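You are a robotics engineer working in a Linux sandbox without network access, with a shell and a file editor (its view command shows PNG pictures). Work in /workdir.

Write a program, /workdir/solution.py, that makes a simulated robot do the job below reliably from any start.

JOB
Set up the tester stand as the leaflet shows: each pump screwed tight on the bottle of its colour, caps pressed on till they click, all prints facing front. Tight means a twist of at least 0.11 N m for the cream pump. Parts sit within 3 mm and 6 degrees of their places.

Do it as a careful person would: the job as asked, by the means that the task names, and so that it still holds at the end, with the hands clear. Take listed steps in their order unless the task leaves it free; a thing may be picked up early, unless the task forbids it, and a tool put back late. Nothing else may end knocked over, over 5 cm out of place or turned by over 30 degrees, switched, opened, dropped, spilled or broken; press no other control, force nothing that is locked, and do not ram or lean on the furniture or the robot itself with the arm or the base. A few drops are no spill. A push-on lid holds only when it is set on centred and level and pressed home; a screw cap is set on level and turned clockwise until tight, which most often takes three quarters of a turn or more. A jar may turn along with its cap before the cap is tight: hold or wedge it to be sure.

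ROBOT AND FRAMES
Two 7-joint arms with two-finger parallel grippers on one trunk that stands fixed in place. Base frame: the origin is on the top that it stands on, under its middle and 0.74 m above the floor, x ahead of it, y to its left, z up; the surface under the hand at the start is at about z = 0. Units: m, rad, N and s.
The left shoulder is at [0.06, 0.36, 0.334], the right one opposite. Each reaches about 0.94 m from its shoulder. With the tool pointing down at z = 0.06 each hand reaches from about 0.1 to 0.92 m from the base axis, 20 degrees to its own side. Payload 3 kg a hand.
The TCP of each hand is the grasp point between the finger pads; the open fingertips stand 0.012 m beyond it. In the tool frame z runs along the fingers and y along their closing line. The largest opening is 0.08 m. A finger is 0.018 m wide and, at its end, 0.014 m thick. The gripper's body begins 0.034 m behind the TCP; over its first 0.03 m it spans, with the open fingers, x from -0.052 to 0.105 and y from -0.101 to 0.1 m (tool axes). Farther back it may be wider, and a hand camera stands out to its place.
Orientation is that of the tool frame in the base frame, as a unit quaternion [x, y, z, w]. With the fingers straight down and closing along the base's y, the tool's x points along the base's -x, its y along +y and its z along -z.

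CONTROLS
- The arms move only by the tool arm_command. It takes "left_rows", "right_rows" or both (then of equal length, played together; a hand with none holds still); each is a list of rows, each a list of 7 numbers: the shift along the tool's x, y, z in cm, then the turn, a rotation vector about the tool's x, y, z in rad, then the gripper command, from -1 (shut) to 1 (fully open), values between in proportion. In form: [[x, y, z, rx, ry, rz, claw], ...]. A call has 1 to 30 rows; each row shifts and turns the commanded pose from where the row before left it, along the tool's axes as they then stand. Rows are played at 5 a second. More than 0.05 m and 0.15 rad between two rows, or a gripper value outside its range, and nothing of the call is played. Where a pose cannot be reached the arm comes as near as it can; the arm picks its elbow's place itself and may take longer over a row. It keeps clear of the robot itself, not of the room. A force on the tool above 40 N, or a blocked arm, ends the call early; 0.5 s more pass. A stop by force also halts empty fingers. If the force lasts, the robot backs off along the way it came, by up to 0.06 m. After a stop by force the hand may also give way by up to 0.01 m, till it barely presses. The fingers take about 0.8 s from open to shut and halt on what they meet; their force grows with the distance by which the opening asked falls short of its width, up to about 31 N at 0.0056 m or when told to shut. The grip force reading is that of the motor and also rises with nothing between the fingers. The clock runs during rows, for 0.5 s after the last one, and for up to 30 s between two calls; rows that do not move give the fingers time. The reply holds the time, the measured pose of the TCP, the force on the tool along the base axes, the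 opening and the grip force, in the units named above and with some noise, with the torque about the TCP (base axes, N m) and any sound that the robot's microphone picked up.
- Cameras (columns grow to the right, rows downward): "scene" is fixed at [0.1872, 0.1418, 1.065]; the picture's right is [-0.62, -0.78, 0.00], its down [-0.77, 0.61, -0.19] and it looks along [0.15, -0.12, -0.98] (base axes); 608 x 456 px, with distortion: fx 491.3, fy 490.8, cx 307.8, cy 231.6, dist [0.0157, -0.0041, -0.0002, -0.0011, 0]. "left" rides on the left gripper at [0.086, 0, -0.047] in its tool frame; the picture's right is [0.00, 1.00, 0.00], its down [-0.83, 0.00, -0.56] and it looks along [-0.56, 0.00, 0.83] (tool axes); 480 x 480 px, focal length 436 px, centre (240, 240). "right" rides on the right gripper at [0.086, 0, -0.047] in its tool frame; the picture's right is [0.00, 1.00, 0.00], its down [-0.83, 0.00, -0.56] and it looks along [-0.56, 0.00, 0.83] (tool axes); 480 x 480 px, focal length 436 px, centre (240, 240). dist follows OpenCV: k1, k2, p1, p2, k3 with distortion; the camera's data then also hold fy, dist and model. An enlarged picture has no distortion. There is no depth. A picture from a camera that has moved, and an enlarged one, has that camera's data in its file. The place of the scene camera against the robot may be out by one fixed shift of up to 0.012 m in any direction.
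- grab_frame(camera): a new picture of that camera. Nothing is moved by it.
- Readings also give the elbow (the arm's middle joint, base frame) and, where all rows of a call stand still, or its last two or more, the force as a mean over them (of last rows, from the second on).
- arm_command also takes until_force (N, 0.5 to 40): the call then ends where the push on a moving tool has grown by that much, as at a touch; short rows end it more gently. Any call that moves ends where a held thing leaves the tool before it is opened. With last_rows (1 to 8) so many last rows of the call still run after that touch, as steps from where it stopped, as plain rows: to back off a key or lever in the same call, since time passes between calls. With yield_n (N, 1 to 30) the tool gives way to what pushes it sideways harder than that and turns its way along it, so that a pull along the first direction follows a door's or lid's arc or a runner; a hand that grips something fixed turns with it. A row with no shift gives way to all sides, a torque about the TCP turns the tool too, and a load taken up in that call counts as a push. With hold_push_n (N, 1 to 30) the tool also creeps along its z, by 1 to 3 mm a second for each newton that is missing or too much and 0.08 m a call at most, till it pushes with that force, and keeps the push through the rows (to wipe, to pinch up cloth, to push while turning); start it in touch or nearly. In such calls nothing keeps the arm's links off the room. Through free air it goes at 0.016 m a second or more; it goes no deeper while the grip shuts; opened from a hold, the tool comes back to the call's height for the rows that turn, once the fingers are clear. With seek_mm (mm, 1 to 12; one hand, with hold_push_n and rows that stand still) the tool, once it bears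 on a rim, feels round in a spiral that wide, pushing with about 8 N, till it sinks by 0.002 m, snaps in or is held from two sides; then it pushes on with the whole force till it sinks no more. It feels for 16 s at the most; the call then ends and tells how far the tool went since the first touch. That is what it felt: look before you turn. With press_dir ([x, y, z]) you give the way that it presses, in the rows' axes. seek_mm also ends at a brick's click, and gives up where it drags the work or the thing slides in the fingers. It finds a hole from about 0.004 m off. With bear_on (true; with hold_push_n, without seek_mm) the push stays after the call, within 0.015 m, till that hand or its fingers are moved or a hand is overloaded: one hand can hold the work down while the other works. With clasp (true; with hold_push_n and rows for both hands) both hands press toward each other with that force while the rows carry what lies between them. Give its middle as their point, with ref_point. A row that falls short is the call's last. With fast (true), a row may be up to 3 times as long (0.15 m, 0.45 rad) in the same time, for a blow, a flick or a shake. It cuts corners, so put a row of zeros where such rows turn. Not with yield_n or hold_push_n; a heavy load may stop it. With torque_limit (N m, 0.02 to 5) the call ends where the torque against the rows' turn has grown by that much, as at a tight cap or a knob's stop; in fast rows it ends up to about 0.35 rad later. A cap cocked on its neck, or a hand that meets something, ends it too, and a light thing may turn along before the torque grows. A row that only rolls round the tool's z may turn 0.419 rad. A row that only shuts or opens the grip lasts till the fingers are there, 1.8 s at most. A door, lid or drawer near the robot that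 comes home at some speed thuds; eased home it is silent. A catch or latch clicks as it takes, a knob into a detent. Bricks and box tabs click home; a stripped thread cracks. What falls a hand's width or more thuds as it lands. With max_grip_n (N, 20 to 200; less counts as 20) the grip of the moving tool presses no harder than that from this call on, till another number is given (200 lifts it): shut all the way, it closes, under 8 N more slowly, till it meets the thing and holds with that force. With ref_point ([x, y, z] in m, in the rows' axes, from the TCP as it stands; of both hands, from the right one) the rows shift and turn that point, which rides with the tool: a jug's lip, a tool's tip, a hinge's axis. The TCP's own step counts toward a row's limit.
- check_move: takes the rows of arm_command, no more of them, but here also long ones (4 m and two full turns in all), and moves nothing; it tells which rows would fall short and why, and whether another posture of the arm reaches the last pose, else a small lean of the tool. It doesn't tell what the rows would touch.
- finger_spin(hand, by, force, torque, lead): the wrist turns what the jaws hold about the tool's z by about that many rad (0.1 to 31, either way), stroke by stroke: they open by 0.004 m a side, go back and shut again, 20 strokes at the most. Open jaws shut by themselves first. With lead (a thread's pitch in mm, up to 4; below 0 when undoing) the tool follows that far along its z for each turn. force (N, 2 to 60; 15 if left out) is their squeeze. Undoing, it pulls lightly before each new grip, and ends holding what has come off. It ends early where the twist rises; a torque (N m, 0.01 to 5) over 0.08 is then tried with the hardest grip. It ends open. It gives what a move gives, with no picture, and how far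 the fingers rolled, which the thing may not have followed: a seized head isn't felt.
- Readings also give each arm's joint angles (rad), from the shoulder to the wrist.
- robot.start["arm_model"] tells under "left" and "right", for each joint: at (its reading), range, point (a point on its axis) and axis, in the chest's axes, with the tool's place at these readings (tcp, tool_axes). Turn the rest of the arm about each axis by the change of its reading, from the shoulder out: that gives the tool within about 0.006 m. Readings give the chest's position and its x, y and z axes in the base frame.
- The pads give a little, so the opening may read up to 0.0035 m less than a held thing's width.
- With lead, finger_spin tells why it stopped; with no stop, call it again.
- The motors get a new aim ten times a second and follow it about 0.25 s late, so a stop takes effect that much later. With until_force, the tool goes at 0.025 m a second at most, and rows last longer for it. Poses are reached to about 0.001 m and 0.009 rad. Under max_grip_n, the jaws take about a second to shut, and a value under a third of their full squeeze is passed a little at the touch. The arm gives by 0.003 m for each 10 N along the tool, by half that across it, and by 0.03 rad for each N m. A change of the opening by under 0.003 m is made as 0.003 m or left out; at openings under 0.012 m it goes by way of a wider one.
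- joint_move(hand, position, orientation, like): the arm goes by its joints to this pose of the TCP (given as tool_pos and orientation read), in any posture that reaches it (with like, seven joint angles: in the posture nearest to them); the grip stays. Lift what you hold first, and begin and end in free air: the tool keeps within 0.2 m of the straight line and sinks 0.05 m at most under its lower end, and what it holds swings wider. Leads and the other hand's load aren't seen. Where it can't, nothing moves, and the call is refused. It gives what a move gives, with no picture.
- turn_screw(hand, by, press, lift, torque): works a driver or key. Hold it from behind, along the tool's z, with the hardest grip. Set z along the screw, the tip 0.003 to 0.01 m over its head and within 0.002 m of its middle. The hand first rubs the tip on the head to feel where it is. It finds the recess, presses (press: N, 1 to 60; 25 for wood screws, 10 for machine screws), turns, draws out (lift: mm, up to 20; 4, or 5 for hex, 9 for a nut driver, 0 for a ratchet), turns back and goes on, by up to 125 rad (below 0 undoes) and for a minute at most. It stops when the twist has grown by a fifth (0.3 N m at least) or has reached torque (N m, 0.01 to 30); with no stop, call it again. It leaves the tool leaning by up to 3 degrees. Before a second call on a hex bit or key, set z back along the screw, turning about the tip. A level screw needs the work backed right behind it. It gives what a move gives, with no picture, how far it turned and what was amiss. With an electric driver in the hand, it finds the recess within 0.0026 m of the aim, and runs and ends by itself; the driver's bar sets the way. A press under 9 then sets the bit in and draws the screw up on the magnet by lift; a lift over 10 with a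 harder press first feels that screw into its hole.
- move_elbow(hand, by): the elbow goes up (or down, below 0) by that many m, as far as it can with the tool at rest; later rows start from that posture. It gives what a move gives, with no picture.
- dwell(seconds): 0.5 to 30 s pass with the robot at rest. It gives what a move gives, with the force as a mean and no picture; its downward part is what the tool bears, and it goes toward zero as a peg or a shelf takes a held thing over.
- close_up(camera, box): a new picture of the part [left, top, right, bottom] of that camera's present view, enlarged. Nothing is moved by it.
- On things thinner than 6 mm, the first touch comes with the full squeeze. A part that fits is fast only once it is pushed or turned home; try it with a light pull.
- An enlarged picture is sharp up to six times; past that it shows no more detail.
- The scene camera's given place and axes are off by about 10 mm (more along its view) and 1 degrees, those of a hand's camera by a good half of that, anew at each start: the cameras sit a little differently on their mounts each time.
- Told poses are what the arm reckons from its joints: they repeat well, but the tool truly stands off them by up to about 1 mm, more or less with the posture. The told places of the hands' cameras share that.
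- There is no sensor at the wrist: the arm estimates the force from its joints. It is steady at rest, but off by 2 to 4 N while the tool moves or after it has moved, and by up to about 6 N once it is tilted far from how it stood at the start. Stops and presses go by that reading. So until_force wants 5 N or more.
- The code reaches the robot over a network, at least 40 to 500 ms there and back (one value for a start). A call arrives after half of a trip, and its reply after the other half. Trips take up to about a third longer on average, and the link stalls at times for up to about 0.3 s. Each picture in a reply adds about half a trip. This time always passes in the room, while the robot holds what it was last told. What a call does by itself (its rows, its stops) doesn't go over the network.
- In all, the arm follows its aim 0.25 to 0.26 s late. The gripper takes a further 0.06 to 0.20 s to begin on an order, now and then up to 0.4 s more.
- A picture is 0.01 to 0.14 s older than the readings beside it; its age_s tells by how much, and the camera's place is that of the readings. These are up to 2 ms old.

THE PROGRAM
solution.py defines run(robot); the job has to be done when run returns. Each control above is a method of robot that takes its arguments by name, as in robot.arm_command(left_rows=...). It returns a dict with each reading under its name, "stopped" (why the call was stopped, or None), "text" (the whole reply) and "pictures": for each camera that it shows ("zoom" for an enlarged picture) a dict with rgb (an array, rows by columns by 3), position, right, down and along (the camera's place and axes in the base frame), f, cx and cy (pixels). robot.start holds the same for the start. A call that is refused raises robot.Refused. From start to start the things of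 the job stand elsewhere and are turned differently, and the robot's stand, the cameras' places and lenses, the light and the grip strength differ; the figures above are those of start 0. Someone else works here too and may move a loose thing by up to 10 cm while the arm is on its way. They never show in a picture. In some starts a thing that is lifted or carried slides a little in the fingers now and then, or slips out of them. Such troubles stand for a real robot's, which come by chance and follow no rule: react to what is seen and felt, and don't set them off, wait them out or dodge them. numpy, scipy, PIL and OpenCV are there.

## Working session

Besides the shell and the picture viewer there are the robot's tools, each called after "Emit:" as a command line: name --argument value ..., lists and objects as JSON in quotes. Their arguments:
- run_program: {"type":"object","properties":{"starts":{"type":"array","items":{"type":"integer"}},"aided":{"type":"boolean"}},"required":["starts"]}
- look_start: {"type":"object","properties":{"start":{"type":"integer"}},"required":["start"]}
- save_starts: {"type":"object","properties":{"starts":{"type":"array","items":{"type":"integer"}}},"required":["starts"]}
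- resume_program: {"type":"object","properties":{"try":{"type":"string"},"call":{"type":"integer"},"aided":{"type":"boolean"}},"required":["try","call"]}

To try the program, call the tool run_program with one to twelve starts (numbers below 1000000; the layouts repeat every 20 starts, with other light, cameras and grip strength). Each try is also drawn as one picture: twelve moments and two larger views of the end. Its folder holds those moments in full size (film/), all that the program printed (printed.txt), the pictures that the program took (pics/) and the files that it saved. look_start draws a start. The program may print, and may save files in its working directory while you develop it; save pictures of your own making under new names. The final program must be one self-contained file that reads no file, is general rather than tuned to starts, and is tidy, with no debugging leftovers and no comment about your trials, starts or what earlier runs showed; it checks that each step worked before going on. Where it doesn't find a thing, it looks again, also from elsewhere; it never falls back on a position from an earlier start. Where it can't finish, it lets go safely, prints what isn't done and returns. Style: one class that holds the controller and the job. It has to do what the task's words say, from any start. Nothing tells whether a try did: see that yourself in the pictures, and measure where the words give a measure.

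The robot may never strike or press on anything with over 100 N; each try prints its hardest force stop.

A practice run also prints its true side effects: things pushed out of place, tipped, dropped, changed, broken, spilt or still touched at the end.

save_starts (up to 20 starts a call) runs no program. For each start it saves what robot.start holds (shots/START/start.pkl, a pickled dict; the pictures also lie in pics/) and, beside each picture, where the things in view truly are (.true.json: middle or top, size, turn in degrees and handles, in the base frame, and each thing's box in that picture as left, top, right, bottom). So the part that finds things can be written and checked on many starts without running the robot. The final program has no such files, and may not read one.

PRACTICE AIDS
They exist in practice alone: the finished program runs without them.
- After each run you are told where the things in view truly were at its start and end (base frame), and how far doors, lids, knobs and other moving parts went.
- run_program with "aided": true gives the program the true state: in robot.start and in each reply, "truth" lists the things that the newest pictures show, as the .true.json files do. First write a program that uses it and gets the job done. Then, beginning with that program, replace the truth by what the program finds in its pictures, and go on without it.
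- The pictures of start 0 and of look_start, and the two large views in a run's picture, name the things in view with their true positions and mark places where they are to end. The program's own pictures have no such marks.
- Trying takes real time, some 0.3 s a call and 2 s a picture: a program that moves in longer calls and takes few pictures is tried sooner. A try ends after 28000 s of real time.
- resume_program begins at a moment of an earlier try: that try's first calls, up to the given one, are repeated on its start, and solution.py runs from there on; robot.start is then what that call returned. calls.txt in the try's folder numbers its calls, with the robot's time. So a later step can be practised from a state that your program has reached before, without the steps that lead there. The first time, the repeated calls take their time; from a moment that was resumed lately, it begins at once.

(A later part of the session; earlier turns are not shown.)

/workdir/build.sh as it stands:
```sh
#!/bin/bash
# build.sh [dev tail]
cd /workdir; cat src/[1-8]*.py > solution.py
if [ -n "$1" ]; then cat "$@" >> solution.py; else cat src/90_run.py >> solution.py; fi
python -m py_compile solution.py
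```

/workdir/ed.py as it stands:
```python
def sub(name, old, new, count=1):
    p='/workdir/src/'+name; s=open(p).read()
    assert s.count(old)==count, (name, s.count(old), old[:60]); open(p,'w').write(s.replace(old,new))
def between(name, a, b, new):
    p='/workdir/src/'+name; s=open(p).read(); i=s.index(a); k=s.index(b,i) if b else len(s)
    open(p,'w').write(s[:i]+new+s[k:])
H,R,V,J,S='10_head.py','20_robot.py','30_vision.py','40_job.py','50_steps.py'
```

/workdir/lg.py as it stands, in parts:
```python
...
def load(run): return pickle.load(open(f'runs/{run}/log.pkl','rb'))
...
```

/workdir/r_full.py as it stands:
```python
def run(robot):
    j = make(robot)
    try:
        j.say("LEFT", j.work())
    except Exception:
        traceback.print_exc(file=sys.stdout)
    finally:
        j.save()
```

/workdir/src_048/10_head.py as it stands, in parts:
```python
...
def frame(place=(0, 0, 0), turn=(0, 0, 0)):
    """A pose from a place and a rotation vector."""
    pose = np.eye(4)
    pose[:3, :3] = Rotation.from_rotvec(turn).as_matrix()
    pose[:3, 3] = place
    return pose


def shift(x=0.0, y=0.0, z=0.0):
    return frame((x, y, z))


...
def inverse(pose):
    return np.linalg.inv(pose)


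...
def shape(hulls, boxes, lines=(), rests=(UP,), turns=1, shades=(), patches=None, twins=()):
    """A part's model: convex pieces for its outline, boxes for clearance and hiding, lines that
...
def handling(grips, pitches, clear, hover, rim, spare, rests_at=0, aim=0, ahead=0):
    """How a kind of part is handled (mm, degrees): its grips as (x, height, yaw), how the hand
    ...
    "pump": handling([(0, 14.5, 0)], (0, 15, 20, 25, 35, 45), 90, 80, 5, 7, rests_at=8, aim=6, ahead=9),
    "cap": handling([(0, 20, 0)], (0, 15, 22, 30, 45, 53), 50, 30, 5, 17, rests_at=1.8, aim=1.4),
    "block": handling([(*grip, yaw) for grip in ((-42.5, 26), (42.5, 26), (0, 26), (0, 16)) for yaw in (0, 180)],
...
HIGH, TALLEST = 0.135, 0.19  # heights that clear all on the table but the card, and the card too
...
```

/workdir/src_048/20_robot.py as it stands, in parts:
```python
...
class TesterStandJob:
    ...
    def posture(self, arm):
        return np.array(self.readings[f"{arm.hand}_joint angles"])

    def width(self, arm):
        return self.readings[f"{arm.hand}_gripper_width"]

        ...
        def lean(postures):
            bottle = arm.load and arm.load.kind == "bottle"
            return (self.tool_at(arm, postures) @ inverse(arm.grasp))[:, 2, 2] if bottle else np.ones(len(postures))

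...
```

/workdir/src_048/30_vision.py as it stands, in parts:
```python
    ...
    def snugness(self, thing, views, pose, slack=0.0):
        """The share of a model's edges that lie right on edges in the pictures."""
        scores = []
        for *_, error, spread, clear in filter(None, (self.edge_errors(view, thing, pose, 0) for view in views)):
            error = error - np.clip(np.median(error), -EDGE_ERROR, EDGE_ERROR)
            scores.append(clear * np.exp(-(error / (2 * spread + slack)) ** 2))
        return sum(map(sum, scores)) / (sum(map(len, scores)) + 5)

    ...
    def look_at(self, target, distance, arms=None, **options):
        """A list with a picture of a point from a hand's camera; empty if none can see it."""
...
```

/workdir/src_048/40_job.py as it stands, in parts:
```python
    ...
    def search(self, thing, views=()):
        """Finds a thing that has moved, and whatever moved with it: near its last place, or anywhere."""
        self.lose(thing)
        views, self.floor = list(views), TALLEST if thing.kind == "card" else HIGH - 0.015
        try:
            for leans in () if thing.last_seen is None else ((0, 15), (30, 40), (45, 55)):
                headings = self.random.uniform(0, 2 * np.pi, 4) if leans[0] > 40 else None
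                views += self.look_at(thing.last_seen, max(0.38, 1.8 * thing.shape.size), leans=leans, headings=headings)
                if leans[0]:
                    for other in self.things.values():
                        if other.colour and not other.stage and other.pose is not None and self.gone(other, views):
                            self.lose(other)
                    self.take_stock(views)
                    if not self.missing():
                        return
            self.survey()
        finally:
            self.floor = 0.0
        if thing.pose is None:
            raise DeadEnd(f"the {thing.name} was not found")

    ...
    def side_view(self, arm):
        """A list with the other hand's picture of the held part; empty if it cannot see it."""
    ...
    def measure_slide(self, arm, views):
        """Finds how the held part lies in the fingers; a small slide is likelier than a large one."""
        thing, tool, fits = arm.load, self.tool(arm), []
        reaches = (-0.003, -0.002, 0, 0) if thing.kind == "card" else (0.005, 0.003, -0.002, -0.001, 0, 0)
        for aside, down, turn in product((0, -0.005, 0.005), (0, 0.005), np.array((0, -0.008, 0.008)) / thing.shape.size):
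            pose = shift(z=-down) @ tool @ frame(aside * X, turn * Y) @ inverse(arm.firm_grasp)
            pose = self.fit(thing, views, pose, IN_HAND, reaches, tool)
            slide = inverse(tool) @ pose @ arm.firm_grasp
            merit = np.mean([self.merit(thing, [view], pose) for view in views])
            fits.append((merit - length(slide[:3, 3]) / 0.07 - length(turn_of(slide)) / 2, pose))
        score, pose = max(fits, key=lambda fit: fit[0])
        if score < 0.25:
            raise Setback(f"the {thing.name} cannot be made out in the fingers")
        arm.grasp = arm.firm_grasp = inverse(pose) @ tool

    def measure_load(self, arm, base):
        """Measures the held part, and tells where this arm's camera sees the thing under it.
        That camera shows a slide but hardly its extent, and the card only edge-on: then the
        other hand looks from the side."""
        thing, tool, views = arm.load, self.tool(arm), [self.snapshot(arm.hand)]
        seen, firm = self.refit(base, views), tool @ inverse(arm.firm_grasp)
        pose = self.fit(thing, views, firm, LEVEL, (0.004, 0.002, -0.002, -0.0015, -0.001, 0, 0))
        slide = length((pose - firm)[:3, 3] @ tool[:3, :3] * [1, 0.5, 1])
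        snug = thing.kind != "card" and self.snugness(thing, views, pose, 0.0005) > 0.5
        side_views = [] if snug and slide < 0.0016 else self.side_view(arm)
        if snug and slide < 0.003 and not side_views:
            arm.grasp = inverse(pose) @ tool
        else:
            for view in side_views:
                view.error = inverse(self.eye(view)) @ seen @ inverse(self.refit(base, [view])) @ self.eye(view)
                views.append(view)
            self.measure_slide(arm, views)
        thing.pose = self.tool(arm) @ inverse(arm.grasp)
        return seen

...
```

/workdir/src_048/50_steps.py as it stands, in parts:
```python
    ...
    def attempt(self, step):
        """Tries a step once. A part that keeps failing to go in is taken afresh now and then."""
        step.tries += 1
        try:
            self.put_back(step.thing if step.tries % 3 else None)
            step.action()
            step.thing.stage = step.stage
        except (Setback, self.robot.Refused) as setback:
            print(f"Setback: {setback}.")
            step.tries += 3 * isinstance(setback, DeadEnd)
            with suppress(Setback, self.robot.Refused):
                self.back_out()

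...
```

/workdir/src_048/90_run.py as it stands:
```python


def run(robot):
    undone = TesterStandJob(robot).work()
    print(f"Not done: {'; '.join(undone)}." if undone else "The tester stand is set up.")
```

```bash
cd /workdir && python - <<'E'
from ed import *
sub(H,'''    "cap": handling([(0, 20, 0)], (0, 15, 22, 30, 45, 53), 50, 30, 5, 17, rests_at=1.8, aim=1.4),''',
'''    # A thin cap may cling to a pad that lies along its wall, so the fingers always lean.
    "cap": handling([(0, 20, 0)], (15, 22, 30, 45, 53), 50, 30, 5, 17, rests_at=1.8, aim=1.4),''')
sub(J,'''        for aside, down, turn in product((0, -0.005, 0.005), (0, 0.005), np.array((0, -0.008, 0.008)) / thing.shape.size):
            pose = shift(z=-down) @ tool @ frame(aside * X, turn * Y) @ inverse(arm.firm_grasp)
''','''        for aside, down, swing in product((0, -0.005, 0.005), (0, 0.005), (0, -0.008, 0.008)):
            pose = shift(z=-down) @ tool @ frame(aside * X, swing / thing.shape.size * Y) @ inverse(arm.firm_grasp)
''')
sub(J,'''        arm.grasp = arm.firm_grasp = inverse(pose) @ tool
''','''        arm.grasp = arm.firm_grasp = inverse(pose) @ tool
        arm.held_width = self.width(arm)
''')
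sub(J,'''        That camera shows a slide but hardly its extent, and the card only edge-on: then the
        other hand looks from the side."""''','''        That camera, or a narrower grip, shows a slide but hardly its extent, and the card only
        edge-on: then the other hand looks from the side."""''')
sub(J,'''        snug = thing.kind != "card" and self.snugness(thing, views, pose, 0.0005) > 0.5
        side_views = [] if snug and slide < 0.0016 else self.side_view(arm)
''','''        snug = self.snugness(thing, views, pose, 0.0005) > {"card": 1, "bottle": 0.5}.get(thing.kind, 0.7)
        narrower = arm.held_width - self.width(arm) > 0.00025
        side_views = [] if snug and slide < 0.0016 and not narrower else self.side_view(arm)
''')
sub(J,'''        views, self.floor = list(views), TALLEST if thing.kind == "card" else HIGH - 0.015
''','''        views, distance = list(views), max(0.38, 1.8 * thing.shape.size)
        self.floor = TALLEST if thing.kind == "card" else HIGH - 0.015
''')
sub(J,'self.look_at(thing.last_seen, max(0.38, 1.8 * thing.shape.size), leans','self.look_at(thing.last_seen, distance, leans')
E
awk 'length>120{print FILENAME": "FNR": "$0}' src/*.py; sed -n 1,75p src/20_robot.py; sed -n 293,337p src/20_robot.py
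```

```text
src/20_robot.py: 298:                 + 5 * np.maximum(-1.15 - postures[:, 1], 0) + 0.15 * abs(postures - self.posture(arm)) @ [1, 1, 1, 1, 1, 1, 0.4]


class Setback(Exception):
    """A step did not work out; it may be tried again."""


class NoWay(Setback):
    """No plan was found; nothing has moved."""


class DeadEnd(Setback):
    """A thing cannot be found or got at; only a few more tries are worth while."""


class TesterStandJob:
    """The controller of both arms and the job."""

    def __init__(self, robot):
        self.robot = robot
        self.readings = robot.start
        self.arms = {hand: self.model_arm(hand) for hand in HANDS}
        self.fixtures = np.vstack([POLE] + [np.column_stack([arm.centres, arm.radii + 0.022])[arm.links == 0]
                                            for arm in self.arms.values()])
        self.mount = {camera: np.eye(4) for camera in (*HANDS, "scene")}
        self.table_colour = {}
        self.random = np.random.default_rng(1)
        self.things = {}
        for kind, colour in (("stand", "slate"), ("room", None), ("leaflet", None), ("rest", "wood"),
                             ("rack", "wood"), ("card", "teal"), ("block", "yellow")):
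            self.add_thing(kind, kind, colour)
        for colour in COLOURS:
            self.add_thing(f"{colour} bottle", "bottle", colour)
            self.add_thing(f"{colour} pump", "pump", colour)
        for number in (1, 2, 3):
            self.add_thing(f"cap {number}", "cap", "white")
        self.stand = self.things["stand"]
        self.active, self.clicked = None, False
        self.floor = TALLEST  # the arms keep above it while it is not known where things stand

    def add_thing(self, name, kind, colour):
        self.things[name] = Record(name=name, kind=kind, colour=colour, shape=SHAPES[kind],
                                   pose=None, last_seen=None, seat=None, stage=0, votes=None)

    # The arms' geometry

    def model_arm(self, hand):
        """An arm's joints at the start, and balls round its links with 15 mm to spare."""
        start = self.robot.start
        model = start["arm_model"][hand]
        chest = shift(*start["chest position"])
        points, axes = apply(chest, np.array(model["point"])), unit(np.array(model["axis"]))
        tool = chest @ frame(model["tcp"], turn_of(np.array(model["tool_axes"]).T))
        shoulder, _, upper, elbow, wrist, _, flange = points
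        back, up = unit(axes[4] * (axes[4] @ (elbow - wrist))), -tool[:3, 2]
        bulge = unit(np.cross(up, flange - wrist)) * -np.sign(shoulder[1])
        balls = [(0, shoulder * [1, 1, z], 0.072) for z in (0.25, 0.45, 0.68)]
        balls += [(0, shoulder * [1, 1, 0] - [back_by, 0, -0.01], 0.09) for back_by in (0.015, 0.07)]
        balls += [(1, shoulder + axes[1] * side, 0.07) for side in (-0.06, 0.06)]
        balls += [(2, shoulder + (upper - shoulder) * part, 0.062) for part in (0.3, 0.55, 0.8)]
        balls += [(3, elbow + axes[3] * side, 0.062) for side in (-0.055, 0.055)]
        balls += [(4, wrist + back * way, 0.062) for way in (0.3, 0.23)]
        balls += [(5, wrist + back * way + bulge * out, 0.045)
                  for way, out in ((0.17, 0.04), (0.115, 0.07), (0.06, 0.08), (0, 0.08))]
        balls += [(6, wrist + bulge * 0.01, 0.058)]
        balls += [(6, flange + up * way, 0.05) for way in (0.1, 0.145)]
        return Record(hand=hand, zero=np.array(model["at"]), limits=np.array(model["range"]),
                      easy_limits=np.array(model["range"]) + [0.12, -0.12],
                      points=points, axes=axes, tool=tool, base=shoulder * [1, 1, 0],
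                      links=np.array([ball[0] for ball in balls]),
                      centres=np.array([ball[1] for ball in balls]),
                      radii=np.array([ball[2] for ball in balls]) + 0.015,
                      opening=OPEN, load=None, grasp=None, firm_grasp=None, held_width=0.0, park=None,
                      above=None, origin=None, visited=[], shunned=[], refused=[])

    @staticmethod
    def strain(self, arm, postures):
        """How awkward postures are: near their limits, twisted, leaning far back, far from the
        present one, or like one that led to trouble."""
        room = np.minimum(postures - arm.limits[:, 0], arm.limits[:, 1] - postures)
        return (1.5 * np.exp(-room / 0.15).sum(-1) + 0.25 * postures[:, 2] ** 2 + 0.15 * postures[:, 4] ** 2
                + 5 * np.maximum(-1.15 - postures[:, 1], 0) + 0.15 * abs(postures - self.posture(arm)) @ [1, 1, 1, 1, 1, 1, 0.4]
                + sum(4 * np.exp(-length(postures - other) ** 2) for other in arm.shunned))

    @staticmethod
    def leeway(arm):
        """How much of its safety margins an arm may give up to go on with a part that it holds."""
        return 0.004 if arm.load else 0.0

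    def best_posture(self, arm, poses, carried, skip=(), partner=None, extra=None):
        """The least awkward posture at the first pose from which the arm follows the others
        clear of everything, as (cost, posture). extra adds to the cost of postures."""
        tracks = []
        for pose in poses:
            postures = self.postures_for(arm, pose)
            if not len(postures):
                return None
            if tracks:
                apart = cdist(tracks[-1], postures)
                keep = apart.min(1) < 0.65
                tracks = [track[keep] for track in tracks]
                postures = postures[apart.argmin(1)[keep]]
            tracks.append(postures)
        costs = np.mean([self.strain(arm, track) for track in tracks], 0) + (extra(tracks[0]) if extra else 0)
        costs += 4 * np.maximum(length(np.diff(tracks, axis=0)) - 0.2, 0).sum(0)
        order = np.argsort(costs)
        for batch in (order[:16:2], order[16::4][:24]):
            if not len(batch):
                break
            gaps = self.clearance(arm, tracks[0][batch], carried, skip, partner)
            fits = gaps > 0.008 - self.leeway(arm)
            total = costs[batch] + 30 * np.maximum(0.03 - gaps, 0)
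            for track in tracks[1:]:
                gaps = self.clearance(arm, track[batch], self.hand_balls(OPEN)[-5:-1], skip, partner)
                fits &= gaps > 0.002 - self.leeway(arm)
                total += 30 * np.maximum(0.02 - gaps, 0)
            if fits.any():
                best = np.where(fits, total, np.inf).argmin()
                return total[best], tracks[0][batch[best]]
        return None
```

```bash
cd /workdir && grep -n "Refused" src/*.py | cut -c1-140 && python - <<'E'
from ed import *
sub(R,'''        return (1.5 * np.exp(-room / 0.15).sum(-1) + 0.25 * postures[:, 2] ** 2 + 0.15 * postures[:, 4] ** 2
                + 5 * np.maximum(-1.15 - postures[:, 1], 0) + 0.15 * abs(postures - self.posture(arm)) @ [1, 1, 1, 1, 1, 1, 0.4]
''','''        change = abs(postures - self.posture(arm)) @ [1, 1, 1, 1, 1, 1, 0.4]
        return (1.5 * np.exp(-room / 0.15).sum(-1) + 0.25 * postures[:, 2] ** 2 + 0.15 * postures[:, 4] ** 2
                + 5 * np.maximum(-1.15 - postures[:, 1], 0) + 0.15 * change
''')
sub(R,'''        self.readings = robot.start
''','''        self.readings = robot.start
        self.troubles = (Setback, robot.Refused, ValueError)  # the last from a fit with nothing to go by
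''')
s=open(S).read()
s=s.replace('except (Setback, self.robot.Refused) as setback','except self.troubles as setback').replace('suppress(Setback, self.robot.Refused)','suppress(*self.troubles)')
open(S,'w').write(s)
E
./build.sh dev.py r_full.py
```

```text
src/20_robot.py:470:            except self.robot.Refused:
src/50_steps.py:218:        except (Setback, self.robot.Refused) as setback:
src/50_steps.py:221:            with suppress(Setback, self.robot.Refused):
src/50_steps.py:226:        with suppress(Setback, self.robot.Refused):
src/50_steps.py:229:            with suppress(Setback, self.robot.Refused):
src/50_steps.py:242:        with suppress(Setback, self.robot.Refused):
Traceback (most recent call last):
  File "<stdin>", line 12, in <module>
FileNotFoundError: [Errno 2] No such file or directory: '50_steps.py'
```

Emit:
run_program --starts '[2179,2180,2181,2182,2183,2184,2185,2186,2187,2188,2189,2190]' --aided true

```text
start 2179: the program ran to its end; ended at 1338 s after 585 calls; force stops 0; side effects: none; picture: runs/056_start2179/film.png
truly, at the start (base frame, m): hand cream bottle middle [0.209, 0.321, 0.048], turned -67.0 degrees; hand cream bottle middle [0.377, 0.407, 0.048], turned -162.0 degrees; hand cream bottle middle [0.246, 0.051, 0.048], turned 101.0 degrees; poster card middle [0.479, 0.248, 0.098], turned -71.0 degrees; cream pump middle [0.437, -0.375, 0.064], turned -85.0 degrees; cream pump middle [0.427, -0.266, 0.064], turned -85.0 degrees; dust cap middle [0.283, -0.221, 0.015], turned 110.0 degrees; cream pump middle [0.432, -0.321, 0.064], turned -85.0 degrees; dust cap middle [0.32, -0.303, 0.015], turned 110.0 degrees; leaflet middle [0.678, -0.007, 0.273], turned -90.0 degrees; pump rack middle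 [0.432, -0.321, 0.037], turned -85.0 degrees; card rest middle [0.479, 0.248, 0.016], turned -71.0 degrees
truly, at the end (base frame, m): hand cream bottle middle [0.36, 0.085, 0.06], turned -90.0 degrees; hand cream bottle middle [0.36, 0.0, 0.06], turned -89.0 degrees; hand cream bottle middle [0.36, -0.085, 0.06], turned -89.0 degrees; poster card middle [0.42, 0.0, 0.102], turned -90.0 degrees; price block middle [0.305, 0.0, 0.025], turned -90.0 degrees; cream pump middle [0.36, 0.085, 0.084], turned 155.0 degrees; dust cap middle [0.36, -0.085, 0.126], turned -75.0 degrees; cream pump middle [0.36, 0.0, 0.084], turned 133.0 degrees; dust cap middle [0.36, 0.085, 0.126], turned 124.0 degrees; cream pump middle [0.36, -0.085, 0.084], turned 105.0 degrees; dust cap middle [0.36, 0.0, 0.126], turned 68.0 degrees
[581 1338s] LEFT []
[581 1338s] real 1895s cpu 274s pictures 106

start 2180: the program ran to its end; ended at 1498 s after 614 calls; force stops 0; side effects: none; picture: runs/056_start2180/film.png
truly, at the start (base frame, m): hand cream bottle middle [0.436, 0.359, 0.048], turned -31.0 degrees; hand cream bottle middle [0.445, 0.474, 0.048], turned -103.0 degrees; hand cream bottle middle [0.31, 0.375, 0.048], turned -45.0 degrees; poster card middle [0.547, 0.353, 0.098], turned -96.0 degrees; price block middle [0.153, 0.182, 0.013], turned -5.0 degrees; cream pump middle [0.462, -0.121, 0.064], turned -111.0 degrees; dust cap middle [0.177, -0.104, 0.015], turned -109.0 degrees; cream pump middle [0.5, -0.018, 0.064], turned -111.0 degrees; dust cap middle [0.269, -0.129, 0.015], turned -70.0 degrees; cream pump middle [0.481, -0.07, 0.064], turned -111.0 degrees; dust cap middle [0.251, -0.294, 0.015], turned -144.0 degrees; leaflet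 middle [0.684, 0.1, 0.273], turned -90.0 degrees; card rest middle [0.547, 0.353, 0.016], turned -96.0 degrees; pump rack middle [0.481, -0.07, 0.037], turned -111.0 degrees
truly, at the end (base frame, m): hand cream bottle middle [0.36, 0.185, 0.06], turned -89.0 degrees; hand cream bottle middle [0.36, 0.1, 0.06], turned -89.0 degrees; hand cream bottle middle [0.36, 0.015, 0.06], turned -89.0 degrees; poster card middle [0.42, 0.1, 0.102], turned -90.0 degrees; price block middle [0.306, 0.099, 0.025], turned -90.0 degrees; cream pump middle [0.36, 0.185, 0.084], turned 101.0 degrees; dust cap middle [0.36, 0.015, 0.126], turned -94.0 degrees; cream pump middle [0.36, 0.1, 0.084], turned 95.0 degrees; dust cap middle [0.36, 0.185, 0.126], turned 3.0 degrees; cream pump middle [0.36, 0.015, 0.084], turned 68.0 degrees; dust cap middle [0.36, 0.1, 0.126], turned 146.0 degrees
Setback: the cap 1 is no longer where it was seen.
[381 975s] STOP arm_command stopped in row 8 (right hand): the held thing left the tool; the commanded pose is now the measured one
Setback: the cap 1 slipped out of the fingers.
[614 1497s] LEFT []
[614 1497s] real 1926s cpu 256s pictures 113

start 2181: the program ran to its end; ended at 1399 s after 648 calls; force stops 0; side effects: none; picture: runs/056_start2181/film.png
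truly, at the start (base frame, m): hand cream bottle middle [0.248, 0.05, 0.048], turned -46.0 degrees; hand cream bottle middle [0.22, 0.168, 0.048], turned -124.0 degrees; hand cream bottle middle [0.32, 0.057, 0.048], turned -74.0 degrees; poster card middle [0.478, 0.057, 0.098], turned -122.0 degrees; price block middle [0.3, -0.382, 0.013], turned 6.0 degrees; cream pump middle [0.552, -0.479, 0.064], turned -71.0 degrees; dust cap middle [0.366, -0.499, 0.015], turned -60.0 degrees; cream pump middle [0.516, -0.375, 0.064], turned -71.0 degrees; dust cap middle [0.339, -0.556, 0.015], turned -98.0 degrees; cream pump middle [0.534, -0.427, 0.064], turned -71.0 degrees; dust cap middle [0.267, -0.619, 0.015], turned 138.0 degrees; leaflet middle [0.684, -0.2, 0.273], turned -90.0 degrees; pump rack middle [0.534, -0.427, 0.037], turned -71.0 degrees; card rest middle [0.478, 0.057, 0.016], turned -122.0 degrees
truly, at the end (base frame, m): hand cream bottle middle [0.36, -0.115, 0.06], turned -90.0 degrees; hand cream bottle middle [0.36, -0.2, 0.06], turned -89.0 degrees; hand cream bottle middle [0.36, -0.285, 0.06], turned -89.0 degrees; poster card middle [0.42, -0.2, 0.102], turned -90.0 degrees; price block middle [0.306, -0.2, 0.025], turned -90.0 degrees; cream pump middle [0.36, -0.115, 0.084], turned -106.0 degrees; dust cap middle [0.36, -0.2, 0.126], turned -5.0 degrees; cream pump middle [0.36, -0.2, 0.084], turned -69.0 degrees; dust cap middle [0.36, -0.115, 0.126], turned 18.0 degrees; cream pump middle [0.36, -0.285, 0.084], turned -87.0 degrees; dust cap middle [0.36, -0.285, 0.126], turned -153.0 degrees
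[648 1399s] LEFT []
[648 1399s] real 1948s cpu 278s pictures 113

start 2182: the program ran to its end; ended at 1182 s after 565 calls; force stops 0; side effects: none; picture: runs/056_start2182/film.png
truly, at the start (base frame, m): hand cream bottle middle [0.246, 0.535, 0.048], turned -61.0 degrees; hand cream bottle middle [0.394, 0.555, 0.048], turned -104.0 degrees; hand cream bottle middle [0.382, 0.423, 0.048], turned -73.0 degrees; poster card middle [0.49, 0.538, 0.098], turned -97.0 degrees; price block middle [0.229, 0.102, 0.013], turned 117.0 degrees; cream pump middle [0.386, -0.195, 0.064], turned -116.0 degrees; dust cap middle [0.415, 0.024, 0.015], turned -126.0 degrees; cream pump middle [0.435, -0.097, 0.064], turned -116.0 degrees; dust cap middle [0.158, -0.039, 0.015], turned -60.0 degrees; cream pump middle [0.411, -0.146, 0.064], turned -116.0 degrees; dust cap middle [0.231, -0.04, 0.015], turned 3.0 degrees; leaflet middle [0.684, 0.2, 0.273], turned -90.0 degrees; card rest middle [0.49, 0.538, 0.016], turned -97.0 degrees; pump rack middle [0.411, -0.146, 0.037], turned -116.0 degrees
truly, at the end (base frame, m): hand cream bottle middle [0.36, 0.285, 0.06], turned -90.0 degrees; hand cream bottle middle [0.36, 0.2, 0.06], turned -90.0 degrees; hand cream bottle middle [0.36, 0.115, 0.06], turned -90.0 degrees; poster card middle [0.42, 0.2, 0.102], turned -90.0 degrees; price block middle [0.306, 0.2, 0.025], turned -90.0 degrees; cream pump middle [0.36, 0.285, 0.084], turned 98.0 degrees; dust cap middle [0.36, 0.115, 0.126], turned -100.0 degrees; cream pump middle [0.36, 0.2, 0.084], turned 94.0 degrees; dust cap middle [0.36, 0.2, 0.126], turned -126.0 degrees; cream pump middle [0.36, 0.115, 0.084], turned 89.0 degrees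; dust cap middle [0.36, 0.285, 0.126], turned -33.0 degrees
[565 1182s] LEFT []
[565 1182s] real 1673s cpu 243s pictures 107

start 2183: the program ran to its end; ended at 1297 s after 614 calls; force stops 0; side effects: none; picture: runs/056_start2183/film.png
truly, at the start (base frame, m): hand cream bottle middle [0.45, 0.506, 0.048], turned -73.0 degrees; hand cream bottle middle [0.208, 0.6, 0.048], turned -14.0 degrees; hand cream bottle middle [0.355, 0.432, 0.048], turned -34.0 degrees; poster card middle [0.524, 0.437, 0.098], turned -91.0 degrees; price block middle [0.093, 0.089, 0.013], turned -21.0 degrees; cream pump middle [0.487, -0.112, 0.064], turned -81.0 degrees; dust cap middle [0.347, -0.036, 0.015], turned 171.0 degrees; cream pump middle [0.47, -0.004, 0.064], turned -81.0 degrees; dust cap middle [0.339, -0.083, 0.015], turned -102.0 degrees; cream pump middle [0.478, -0.058, 0.064], turned -81.0 degrees; dust cap middle [0.214, -0.049, 0.015], turned 159.0 degrees; leaflet middle [0.684, 0.2, 0.273], turned -90.0 degrees; card rest middle [0.524, 0.437, 0.016], turned -91.0 degrees; pump rack middle [0.478, -0.058, 0.037], turned -81.0 degrees
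truly, at the end (base frame, m): hand cream bottle middle [0.36, 0.285, 0.06], turned -89.0 degrees; hand cream bottle middle [0.36, 0.2, 0.06], turned -89.0 degrees; poster card middle [0.42, 0.2, 0.102], turned -90.0 degrees; price block middle [0.306, 0.2, 0.025], turned -90.0 degrees; cream pump middle [0.36, 0.285, 0.084], turned 142.0 degrees; dust cap middle [0.36, 0.285, 0.126], turned 100.0 degrees; cream pump middle [0.36, 0.2, 0.084], turned 115.0 degrees; dust cap middle [0.36, 0.2, 0.126], turned -140.0 degrees
[614 1297s] LEFT []
[614 1297s] real 1845s cpu 268s pictures 108

start 2184: the program ran to its end; ended at 1236 s after 531 calls; force stops 0; side effects: none; picture: runs/056_start2184/film.png
truly, at the start (base frame, m): hand cream bottle middle [0.112, -0.035, 0.048], turned 89.0 degrees; hand cream bottle middle [0.03, 0.09, 0.048], turned -36.0 degrees; hand cream bottle middle [0.205, -0.093, 0.048], turned -28.0 degrees; poster card middle [0.271, 0.135, 0.098], turned -71.0 degrees; price block middle [0.378, -0.418, 0.013], turned 171.0 degrees; cream pump middle [0.705, -0.307, 0.064], turned -43.0 degrees; dust cap middle [0.617, -0.362, 0.015], turned -10.0 degrees; cream pump middle [0.624, -0.232, 0.064], turned -43.0 degrees; dust cap middle [0.521, -0.492, 0.015], turned 174.0 degrees; cream pump middle [0.664, -0.269, 0.064], turned -43.0 degrees; dust cap middle [0.677, -0.402, 0.015], turned -82.0 degrees; leaflet middle [0.625, 0.059, 0.273], turned -45.0 degrees; pump rack middle [0.664, -0.269, 0.037], turned -43.0 degrees; card rest middle [0.271, 0.135, 0.016], turned -71.0 degrees
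truly, at the end (base frame, m): hand cream bottle middle [0.336, -0.109, 0.06], turned -45.0 degrees; hand cream bottle middle [0.397, -0.17, 0.06], turned -45.0 degrees; hand cream bottle middle [0.456, -0.229, 0.06], turned -44.0 degrees; poster card middle [0.439, -0.127, 0.102], turned -45.0 degrees; price block middle [0.358, -0.208, 0.025], turned -45.0 degrees; cream pump middle [0.336, -0.109, 0.084], turned -141.0 degrees; dust cap middle [0.397, -0.17, 0.126], turned -75.0 degrees; cream pump middle [0.397, -0.17, 0.084], turned 143.0 degrees; dust cap middle [0.336, -0.109, 0.126], turned -106.0 degrees; cream pump middle [0.456, -0.229, 0.084], turned 160.0 degrees; dust cap middle [0.456, -0.229, 0.126], turned 24.0 degrees
[531 1236s] LEFT []
[531 1236s] real 1796s cpu 254s pictures 102

start 2185: the program ran to its end; ended at 1288 s after 537 calls; force stops 0; side effects: none; picture: runs/056_start2185/film.png
truly, at the start (base frame, m): hand cream bottle middle [0.303, 0.21, 0.048], turned -76.0 degrees; hand cream bottle middle [0.23, 0.182, 0.048], turned -6.0 degrees; hand cream bottle middle [0.369, 0.155, 0.048], turned 147.0 degrees; poster card middle [0.54, 0.097, 0.098], turned -79.0 degrees; price block middle [0.253, 0.066, 0.013], turned -106.0 degrees; cream pump middle [0.379, -0.477, 0.064], turned -104.0 degrees; dust cap middle [0.268, -0.32, 0.015], turned -69.0 degrees; cream pump middle [0.406, -0.37, 0.064], turned -104.0 degrees; dust cap middle [0.276, -0.369, 0.015], turned -101.0 degrees; cream pump middle [0.393, -0.424, 0.064], turned -104.0 degrees; dust cap middle [0.265, -0.437, 0.015], turned -120.0 degrees; leaflet middle [0.683, -0.113, 0.273], turned -91.0 degrees; pump rack middle [0.393, -0.424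, 0.037], turned -104.0 degrees; card rest middle [0.54, 0.097, 0.016], turned -79.0 degrees
truly, at the end (base frame, m): hand cream bottle middle [0.36, -0.015, 0.06], turned -89.0 degrees; hand cream bottle middle [0.36, -0.1, 0.06], turned -90.0 degrees; hand cream bottle middle [0.36, -0.186, 0.06], turned -90.0 degrees; poster card middle [0.42, -0.1, 0.102], turned -90.0 degrees; price block middle [0.306, -0.1, 0.025], turned -90.0 degrees; cream pump middle [0.36, -0.015, 0.084], turned 149.0 degrees; dust cap middle [0.36, -0.1, 0.126], turned -130.0 degrees; cream pump middle [0.36, -0.1, 0.084], turned 125.0 degrees; dust cap middle [0.36, -0.015, 0.126], turned -170.0 degrees; cream pump middle [0.36, -0.186, 0.084], turned 117.0 degrees; dust cap middle [0.36, -0.186, 0.126], turned -61.0 degrees
[537 1288s] LEFT []
[537 1288s] real 1871s cpu 281s pictures 103

start 2186: the program ran to its end; ended at 1265 s after 582 calls; force stops 0; side effects: none; picture: runs/056_start2186/film.png
truly, at the start (base frame, m): hand cream bottle middle [0.383, 0.346, 0.048], turned -66.0 degrees; hand cream bottle middle [0.307, 0.5, 0.048], turned -35.0 degrees; hand cream bottle middle [0.317, 0.292, 0.048], turned -13.0 degrees; poster card middle [0.535, 0.245, 0.098], turned -101.0 degrees; price block middle [0.174, 0.082, 0.013], turned 99.0 degrees; cream pump middle [0.414, -0.284, 0.064], turned -123.0 degrees; dust cap middle [0.303, -0.194, 0.015], turned -68.0 degrees; cream pump middle [0.473, -0.191, 0.064], turned -123.0 degrees; dust cap middle [0.28, -0.13, 0.015], turned -108.0 degrees; cream pump middle [0.444, -0.237, 0.064], turned -123.0 degrees; dust cap middle [0.222, -0.216, 0.015], turned 130.0 degrees; leaflet middle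 [0.684, 0.05, 0.273], turned -90.0 degrees; card rest middle [0.535, 0.245, 0.016], turned -101.0 degrees; pump rack middle [0.444, -0.237, 0.037], turned -123.0 degrees
truly, at the end (base frame, m): hand cream bottle middle [0.36, 0.135, 0.06], turned -89.0 degrees; hand cream bottle middle [0.36, 0.05, 0.06], turned -89.0 degrees; hand cream bottle middle [0.36, -0.035, 0.06], turned -89.0 degrees; poster card middle [0.42, 0.05, 0.102], turned -90.0 degrees; price block middle [0.306, 0.05, 0.025], turned -90.0 degrees; cream pump middle [0.36, 0.135, 0.084], turned 118.0 degrees; dust cap middle [0.36, -0.035, 0.126], turned -91.0 degrees; cream pump middle [0.36, 0.05, 0.084], turned 66.0 degrees; dust cap middle [0.36, 0.135, 0.126], turned -126.0 degrees; cream pump middle [0.36, -0.035, 0.084], turned 93.0 degrees; dust cap middle [0.36, 0.05, 0.126], turned 79.0 degrees
[581 1265s] LEFT []
[581 1265s] real 1873s cpu 288s pictures 108

start 2187: the program ran to its end; ended at 1322 s after 609 calls; force stops 0; side effects: none; picture: runs/056_start2187/film.png
truly, at the start (base frame, m): hand cream bottle middle [0.234, 0.085, 0.048], turned -50.0 degrees; hand cream bottle middle [0.141, 0.121, 0.048], turned -76.0 degrees; hand cream bottle middle [0.137, -0.121, 0.048], turned 0.0 degrees; poster card middle [0.325, 0.156, 0.098], turned -52.0 degrees; price block middle [0.456, -0.03, 0.013], turned -21.0 degrees; cream pump middle [0.676, -0.393, 0.064], turned -72.0 degrees; dust cap middle [0.424, -0.374, 0.015], turned -85.0 degrees; cream pump middle [0.643, -0.288, 0.064], turned -72.0 degrees; dust cap middle [0.431, -0.462, 0.015], turned -6.0 degrees; cream pump middle [0.659, -0.341, 0.064], turned -72.0 degrees; dust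 cap middle [0.571, -0.536, 0.015], turned -25.0 degrees; leaflet middle [0.604, 0.073, 0.273], turned -45.0 degrees; card rest middle [0.325, 0.156, 0.016], turned -52.0 degrees; pump rack middle [0.659, -0.341, 0.037], turned -72.0 degrees
truly, at the end (base frame, m): hand cream bottle middle [0.336, -0.109, 0.06], turned -45.0 degrees; hand cream bottle middle [0.456, -0.229, 0.06], turned -44.0 degrees; poster card middle [0.438, -0.127, 0.102], turned -45.0 degrees; price block middle [0.357, -0.208, 0.025], turned -45.0 degrees; cream pump middle [0.336, -0.109, 0.084], turned 144.0 degrees; dust cap middle [0.336, -0.109, 0.126], turned -59.0 degrees; cream pump middle [0.456, -0.229, 0.084], turned 127.0 degrees
[63 136s]    set_down block [ 0.4817 -0.6501 -0.    ] [-0. -0.  1.]
[607 1322s] LEFT []
[607 1322s] real 1919s cpu 294s pictures 118

start 2188: the program ran to its end; ended at 1381 s after 552 calls; force stops 0; side effects: none; picture: runs/056_start2188/film.png
truly, at the start (base frame, m): hand cream bottle middle [0.147, 0.118, 0.048], turned -58.0 degrees; hand cream bottle middle [0.226, -0.058, 0.048], turned -85.0 degrees; poster card middle [0.373, 0.06, 0.098], turned -53.0 degrees; price block middle [0.36, -0.376, 0.013], turned -133.0 degrees; cream pump middle [0.645, -0.321, 0.064], turned -71.0 degrees; dust cap middle [0.474, -0.346, 0.015], turned -80.0 degrees; cream pump middle [0.609, -0.217, 0.064], turned -71.0 degrees; dust cap middle [0.454, -0.464, 0.015], turned -20.0 degrees; cream pump middle [0.627, -0.269, 0.064], turned -71.0 degrees; dust cap middle [0.591, -0.508, 0.015], turned 179.0 degrees; leaflet middle [0.625, 0.059, 0.273], turned -45.0 degrees; pump rack middle [0.627, -0.269, 0.037], turned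 -71.0 degrees; card rest middle [0.373, 0.06, 0.016], turned -53.0 degrees
truly, at the end (base frame, m): hand cream bottle middle [0.336, -0.11, 0.06], turned -45.0 degrees; hand cream bottle middle [0.396, -0.169, 0.06], turned -45.0 degrees; hand cream bottle middle [0.456, -0.229, 0.06], turned -45.0 degrees; poster card middle [0.438, -0.127, 0.102], turned -45.0 degrees; price block middle [0.358, -0.208, 0.025], turned -45.0 degrees; cream pump middle [0.336, -0.11, 0.084], turned 140.0 degrees; dust cap middle [0.336, -0.11, 0.126], turned -28.0 degrees; cream pump middle [0.396, -0.169, 0.084], turned 124.0 degrees; dust cap middle [0.396, -0.169, 0.126], turned 48.0 degrees; cream pump middle [0.456, -0.229, 0.084], turned 138.0 degrees; dust cap middle [0.456, -0.229, 0.126], turned 140.0 degrees
Setback: the card does not sit in its place.
[552 1381s] LEFT []
[552 1381s] real 1886s cpu 247s pictures 105

start 2189: the program ran to its end; ended at 1643 s after 618 calls; force stops 0; side effects: none; picture: runs/056_start2189/film.png
truly, at the start (base frame, m): hand cream bottle middle [0.07, 0.128, 0.048], turned 119.0 degrees; hand cream bottle middle [-0.038, 0.16, 0.048], turned -78.0 degrees; poster card middle [0.213, 0.187, 0.098], turned -28.0 degrees; price block middle [0.451, -0.023, 0.013], turned 136.0 degrees; cream pump middle [0.603, -0.277, 0.064], turned -11.0 degrees; dust cap middle [0.387, -0.286, 0.015], turned -65.0 degrees; cream pump middle [0.495, -0.256, 0.064], turned -11.0 degrees; dust cap middle [0.416, -0.366, 0.015], turned -40.0 degrees; cream pump middle [0.549, -0.267, 0.064], turned -11.0 degrees; dust cap middle [0.49, -0.46, 0.015], turned -42.0 degrees; leaflet middle [0.554, 0.13, 0.273], turned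 -45.0 degrees; pump rack middle [0.549, -0.267, 0.037], turned -11.0 degrees
truly, at the end (base frame, m): hand cream bottle middle [0.265, -0.039, 0.06], turned -45.0 degrees; hand cream bottle middle [0.325, -0.099, 0.06], turned -44.0 degrees; hand cream bottle middle [0.386, -0.159, 0.06], turned -45.0 degrees; poster card middle [0.368, -0.056, 0.102], turned -45.0 degrees; price block middle [0.287, -0.138, 0.025], turned -45.0 degrees; cream pump middle [0.265, -0.039, 0.084], turned -162.0 degrees; dust cap middle [0.325, -0.099, 0.126], turned -135.0 degrees; cream pump middle [0.325, -0.099, 0.084], turned 180.0 degrees; dust cap middle [0.265, -0.039, 0.126], turned -14.0 degrees; cream pump middle [0.386, -0.159, 0.084], turned -162.0 degrees; dust cap middle [0.386, -0.159, 0.126], turned -14.0 degrees
[64 164s]    set_down block [ 0.6234 -0.5079  0.    ] [-0. -0.  1.]
[616 1643s] LEFT []
[616 1643s] real 2111s cpu 342s pictures 113

start 2190: the program ran to its end; ended at 1439 s after 614 calls; force stops 0; side effects: none; picture: runs/056_start2190/film.png
truly, at the start (base frame, m): hand cream bottle middle [0.281, 0.424, 0.048], turned -59.0 degrees; hand cream bottle middle [0.206, 0.507, 0.048], turned 95.0 degrees; hand cream bottle middle [0.314, 0.357, 0.048], turned -84.0 degrees; poster card middle [0.436, 0.374, 0.098], turned -123.0 degrees; price block middle [0.475, 0.159, 0.013], turned -89.0 degrees; cream pump middle [0.553, -0.186, 0.064], turned -55.0 degrees; dust cap middle [0.275, -0.089, 0.015], turned -97.0 degrees; cream pump middle [0.49, -0.096, 0.064], turned -55.0 degrees; dust cap middle [0.22, -0.209, 0.015], turned -47.0 degrees; cream pump middle [0.522, -0.141, 0.064], turned -55.0 degrees;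 dust cap middle [0.3, -0.235, 0.015], turned -118.0 degrees; pump rack middle [0.522, -0.141, 0.037], turned -55.0 degrees; leaflet middle [0.681, 0.102, 0.273], turned -90.0 degrees; card rest middle [0.436, 0.374, 0.016], turned -123.0 degrees
truly, at the end (base frame, m): hand cream bottle middle [0.36, 0.185, 0.06], turned -90.0 degrees; hand cream bottle middle [0.36, 0.1, 0.06], turned -89.0 degrees; hand cream bottle middle [0.36, 0.015, 0.06], turned -89.0 degrees; poster card middle [0.42, 0.1, 0.102], turned -90.0 degrees; price block middle [0.305, 0.1, 0.025], turned -90.0 degrees; cream pump middle [0.36, 0.185, 0.084], turned -119.0 degrees; dust cap middle [0.36, 0.015, 0.126], turned -84.0 degrees; cream pump middle [0.36, 0.1, 0.084], turned 151.0 degrees; dust cap middle [0.36, 0.185, 0.126], turned -70.0 degrees; cream pump middle [0.36, 0.015, 0.084], turned -171.0 degrees; dust cap middle [0.36, 0.1, 0.126], turned 140.0 degrees
[62 138s]    set_down block [ 0.4304 -0.3497  0.    ] [ 0. -0.  1.]
[613 1439s] LEFT []
[613 1439s] real 1980s cpu 326s pictures 113
```

```bash
cd /workdir && python - <<'E'
p='src/50_steps.py'; s=open(p).read()
s=s.replace('except (Setback, self.robot.Refused) as setback','except self.troubles as setback').replace('suppress(Setback, self.robot.Refused)','suppress(*self.troubles)')
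open(p,'w').write(s)
E
grep -c troubles src/*.py; cat > ends.py <<'E'
import pickle,sys,cv2,numpy as np,glob
ims=[]
for f in sorted(glob.glob(f'runs/{sys.argv[1]}_*/log.pkl')):
    e=pickle.load(open(f,'rb'))['log'][-1]; im=cv2.imdecode(np.frombuffer(e['pic']['rgb'],np.uint8),1)[:,:,::-1]
    if e['pic']['down'][2]>0: im=im[::-1,::-1]
    im=cv2.resize(np.ascontiguousarray(im),(330,330),interpolation=cv2.INTER_AREA); cv2.putText(im,f.split('/')[1],(4,16),0,.5,(0,0,255),1); ims.append(im)
    print(f.split('/')[1],sorted((t['name'][-3:],t['centre'][2],t['tilt']) for t in e['truth'] if t['name'][-3:] in('cap','ump','ard','ock')).__repr__().replace("'",'').replace(', ',' '))
while len(ims)%4: ims.append(ims[0]*0)
cv2.imwrite('pics/a.png',np.vstack([np.hstack(ims[i:i+4]) for i in range(0,len(ims),4)]))
E
python ends.py 056
```

```text
src/10_head.py:0
src/20_robot.py:1
src/30_vision.py:0
src/40_job.py:0
src/50_steps.py:5
src/90_run.py:0
056_start2179 [(ard 0.102 0) (cap 0.126 0) (cap 0.126 0) (cap 0.126 0) (ock 0.025 0) (ump 0.084 0) (ump 0.084 0) (ump 0.084 0)]
056_start2180 [(ard 0.102 0) (cap 0.126 0) (cap 0.126 0) (cap 0.126 0) (ock 0.025 0) (ump 0.084 0) (ump 0.084 0) (ump 0.084 0)]
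056_start2181 [(ard 0.102 0) (cap 0.126 0) (cap 0.126 0) (cap 0.126 0) (ock 0.025 0) (ump 0.084 0) (ump 0.084 0) (ump 0.084 0)]
056_start2182 [(ard 0.102 0) (cap 0.126 0) (cap 0.126 0) (cap 0.126 0) (ock 0.025 0) (ump 0.084 0) (ump 0.084 0) (ump 0.084 0)]
056_start2183 [(ard 0.102 0) (cap 0.126 0) (cap 0.126 0) (cap 0.126 0) (ock 0.025 0) (ump 0.084 0) (ump 0.084 0) (ump 0.084 0)]
056_start2184 [(ard 0.102 0) (cap 0.126 0) (cap 0.126 0) (cap 0.126 0) (ock 0.025 0) (ump 0.084 0) (ump 0.084 0) (ump 0.084 0)]
056_start2185 [(ard 0.102 0) (cap 0.126 0) (cap 0.126 0) (cap 0.126 0) (ock 0.025 0) (ump 0.084 0) (ump 0.084 0) (ump 0.084 0)]
056_start2186 [(ard 0.102 0) (cap 0.126 0) (cap 0.126 0) (cap 0.126 0) (ock 0.025 0) (ump 0.084 0) (ump 0.084 0) (ump 0.084 0)]
056_start2187 [(ard 0.102 0) (cap 0.126 0) (cap 0.126 0) (cap 0.126 0) (ock 0.025 0) (ump 0.084 0) (ump 0.084 0) (ump 0.084 0)]
056_start2188 [(ard 0.102 0) (cap 0.126 0) (cap 0.126 0) (cap 0.126 0) (ock 0.025 0) (ump 0.084 0) (ump 0.084 0) (ump 0.084 0)]
056_start2189 [(ard 0.102 0) (cap 0.126 0) (cap 0.126 0) (cap 0.126 0) (ock 0.025 0) (ump 0.084 0) (ump 0.084 0) (ump 0.084 0)]
056_start2190 [(ard 0.102 0) (cap 0.126 0) (cap 0.126 0) (cap 0.126 0) (ock 0.025 0) (ump 0.084 0) (ump 0.084 0) (ump 0.084 0)]
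```

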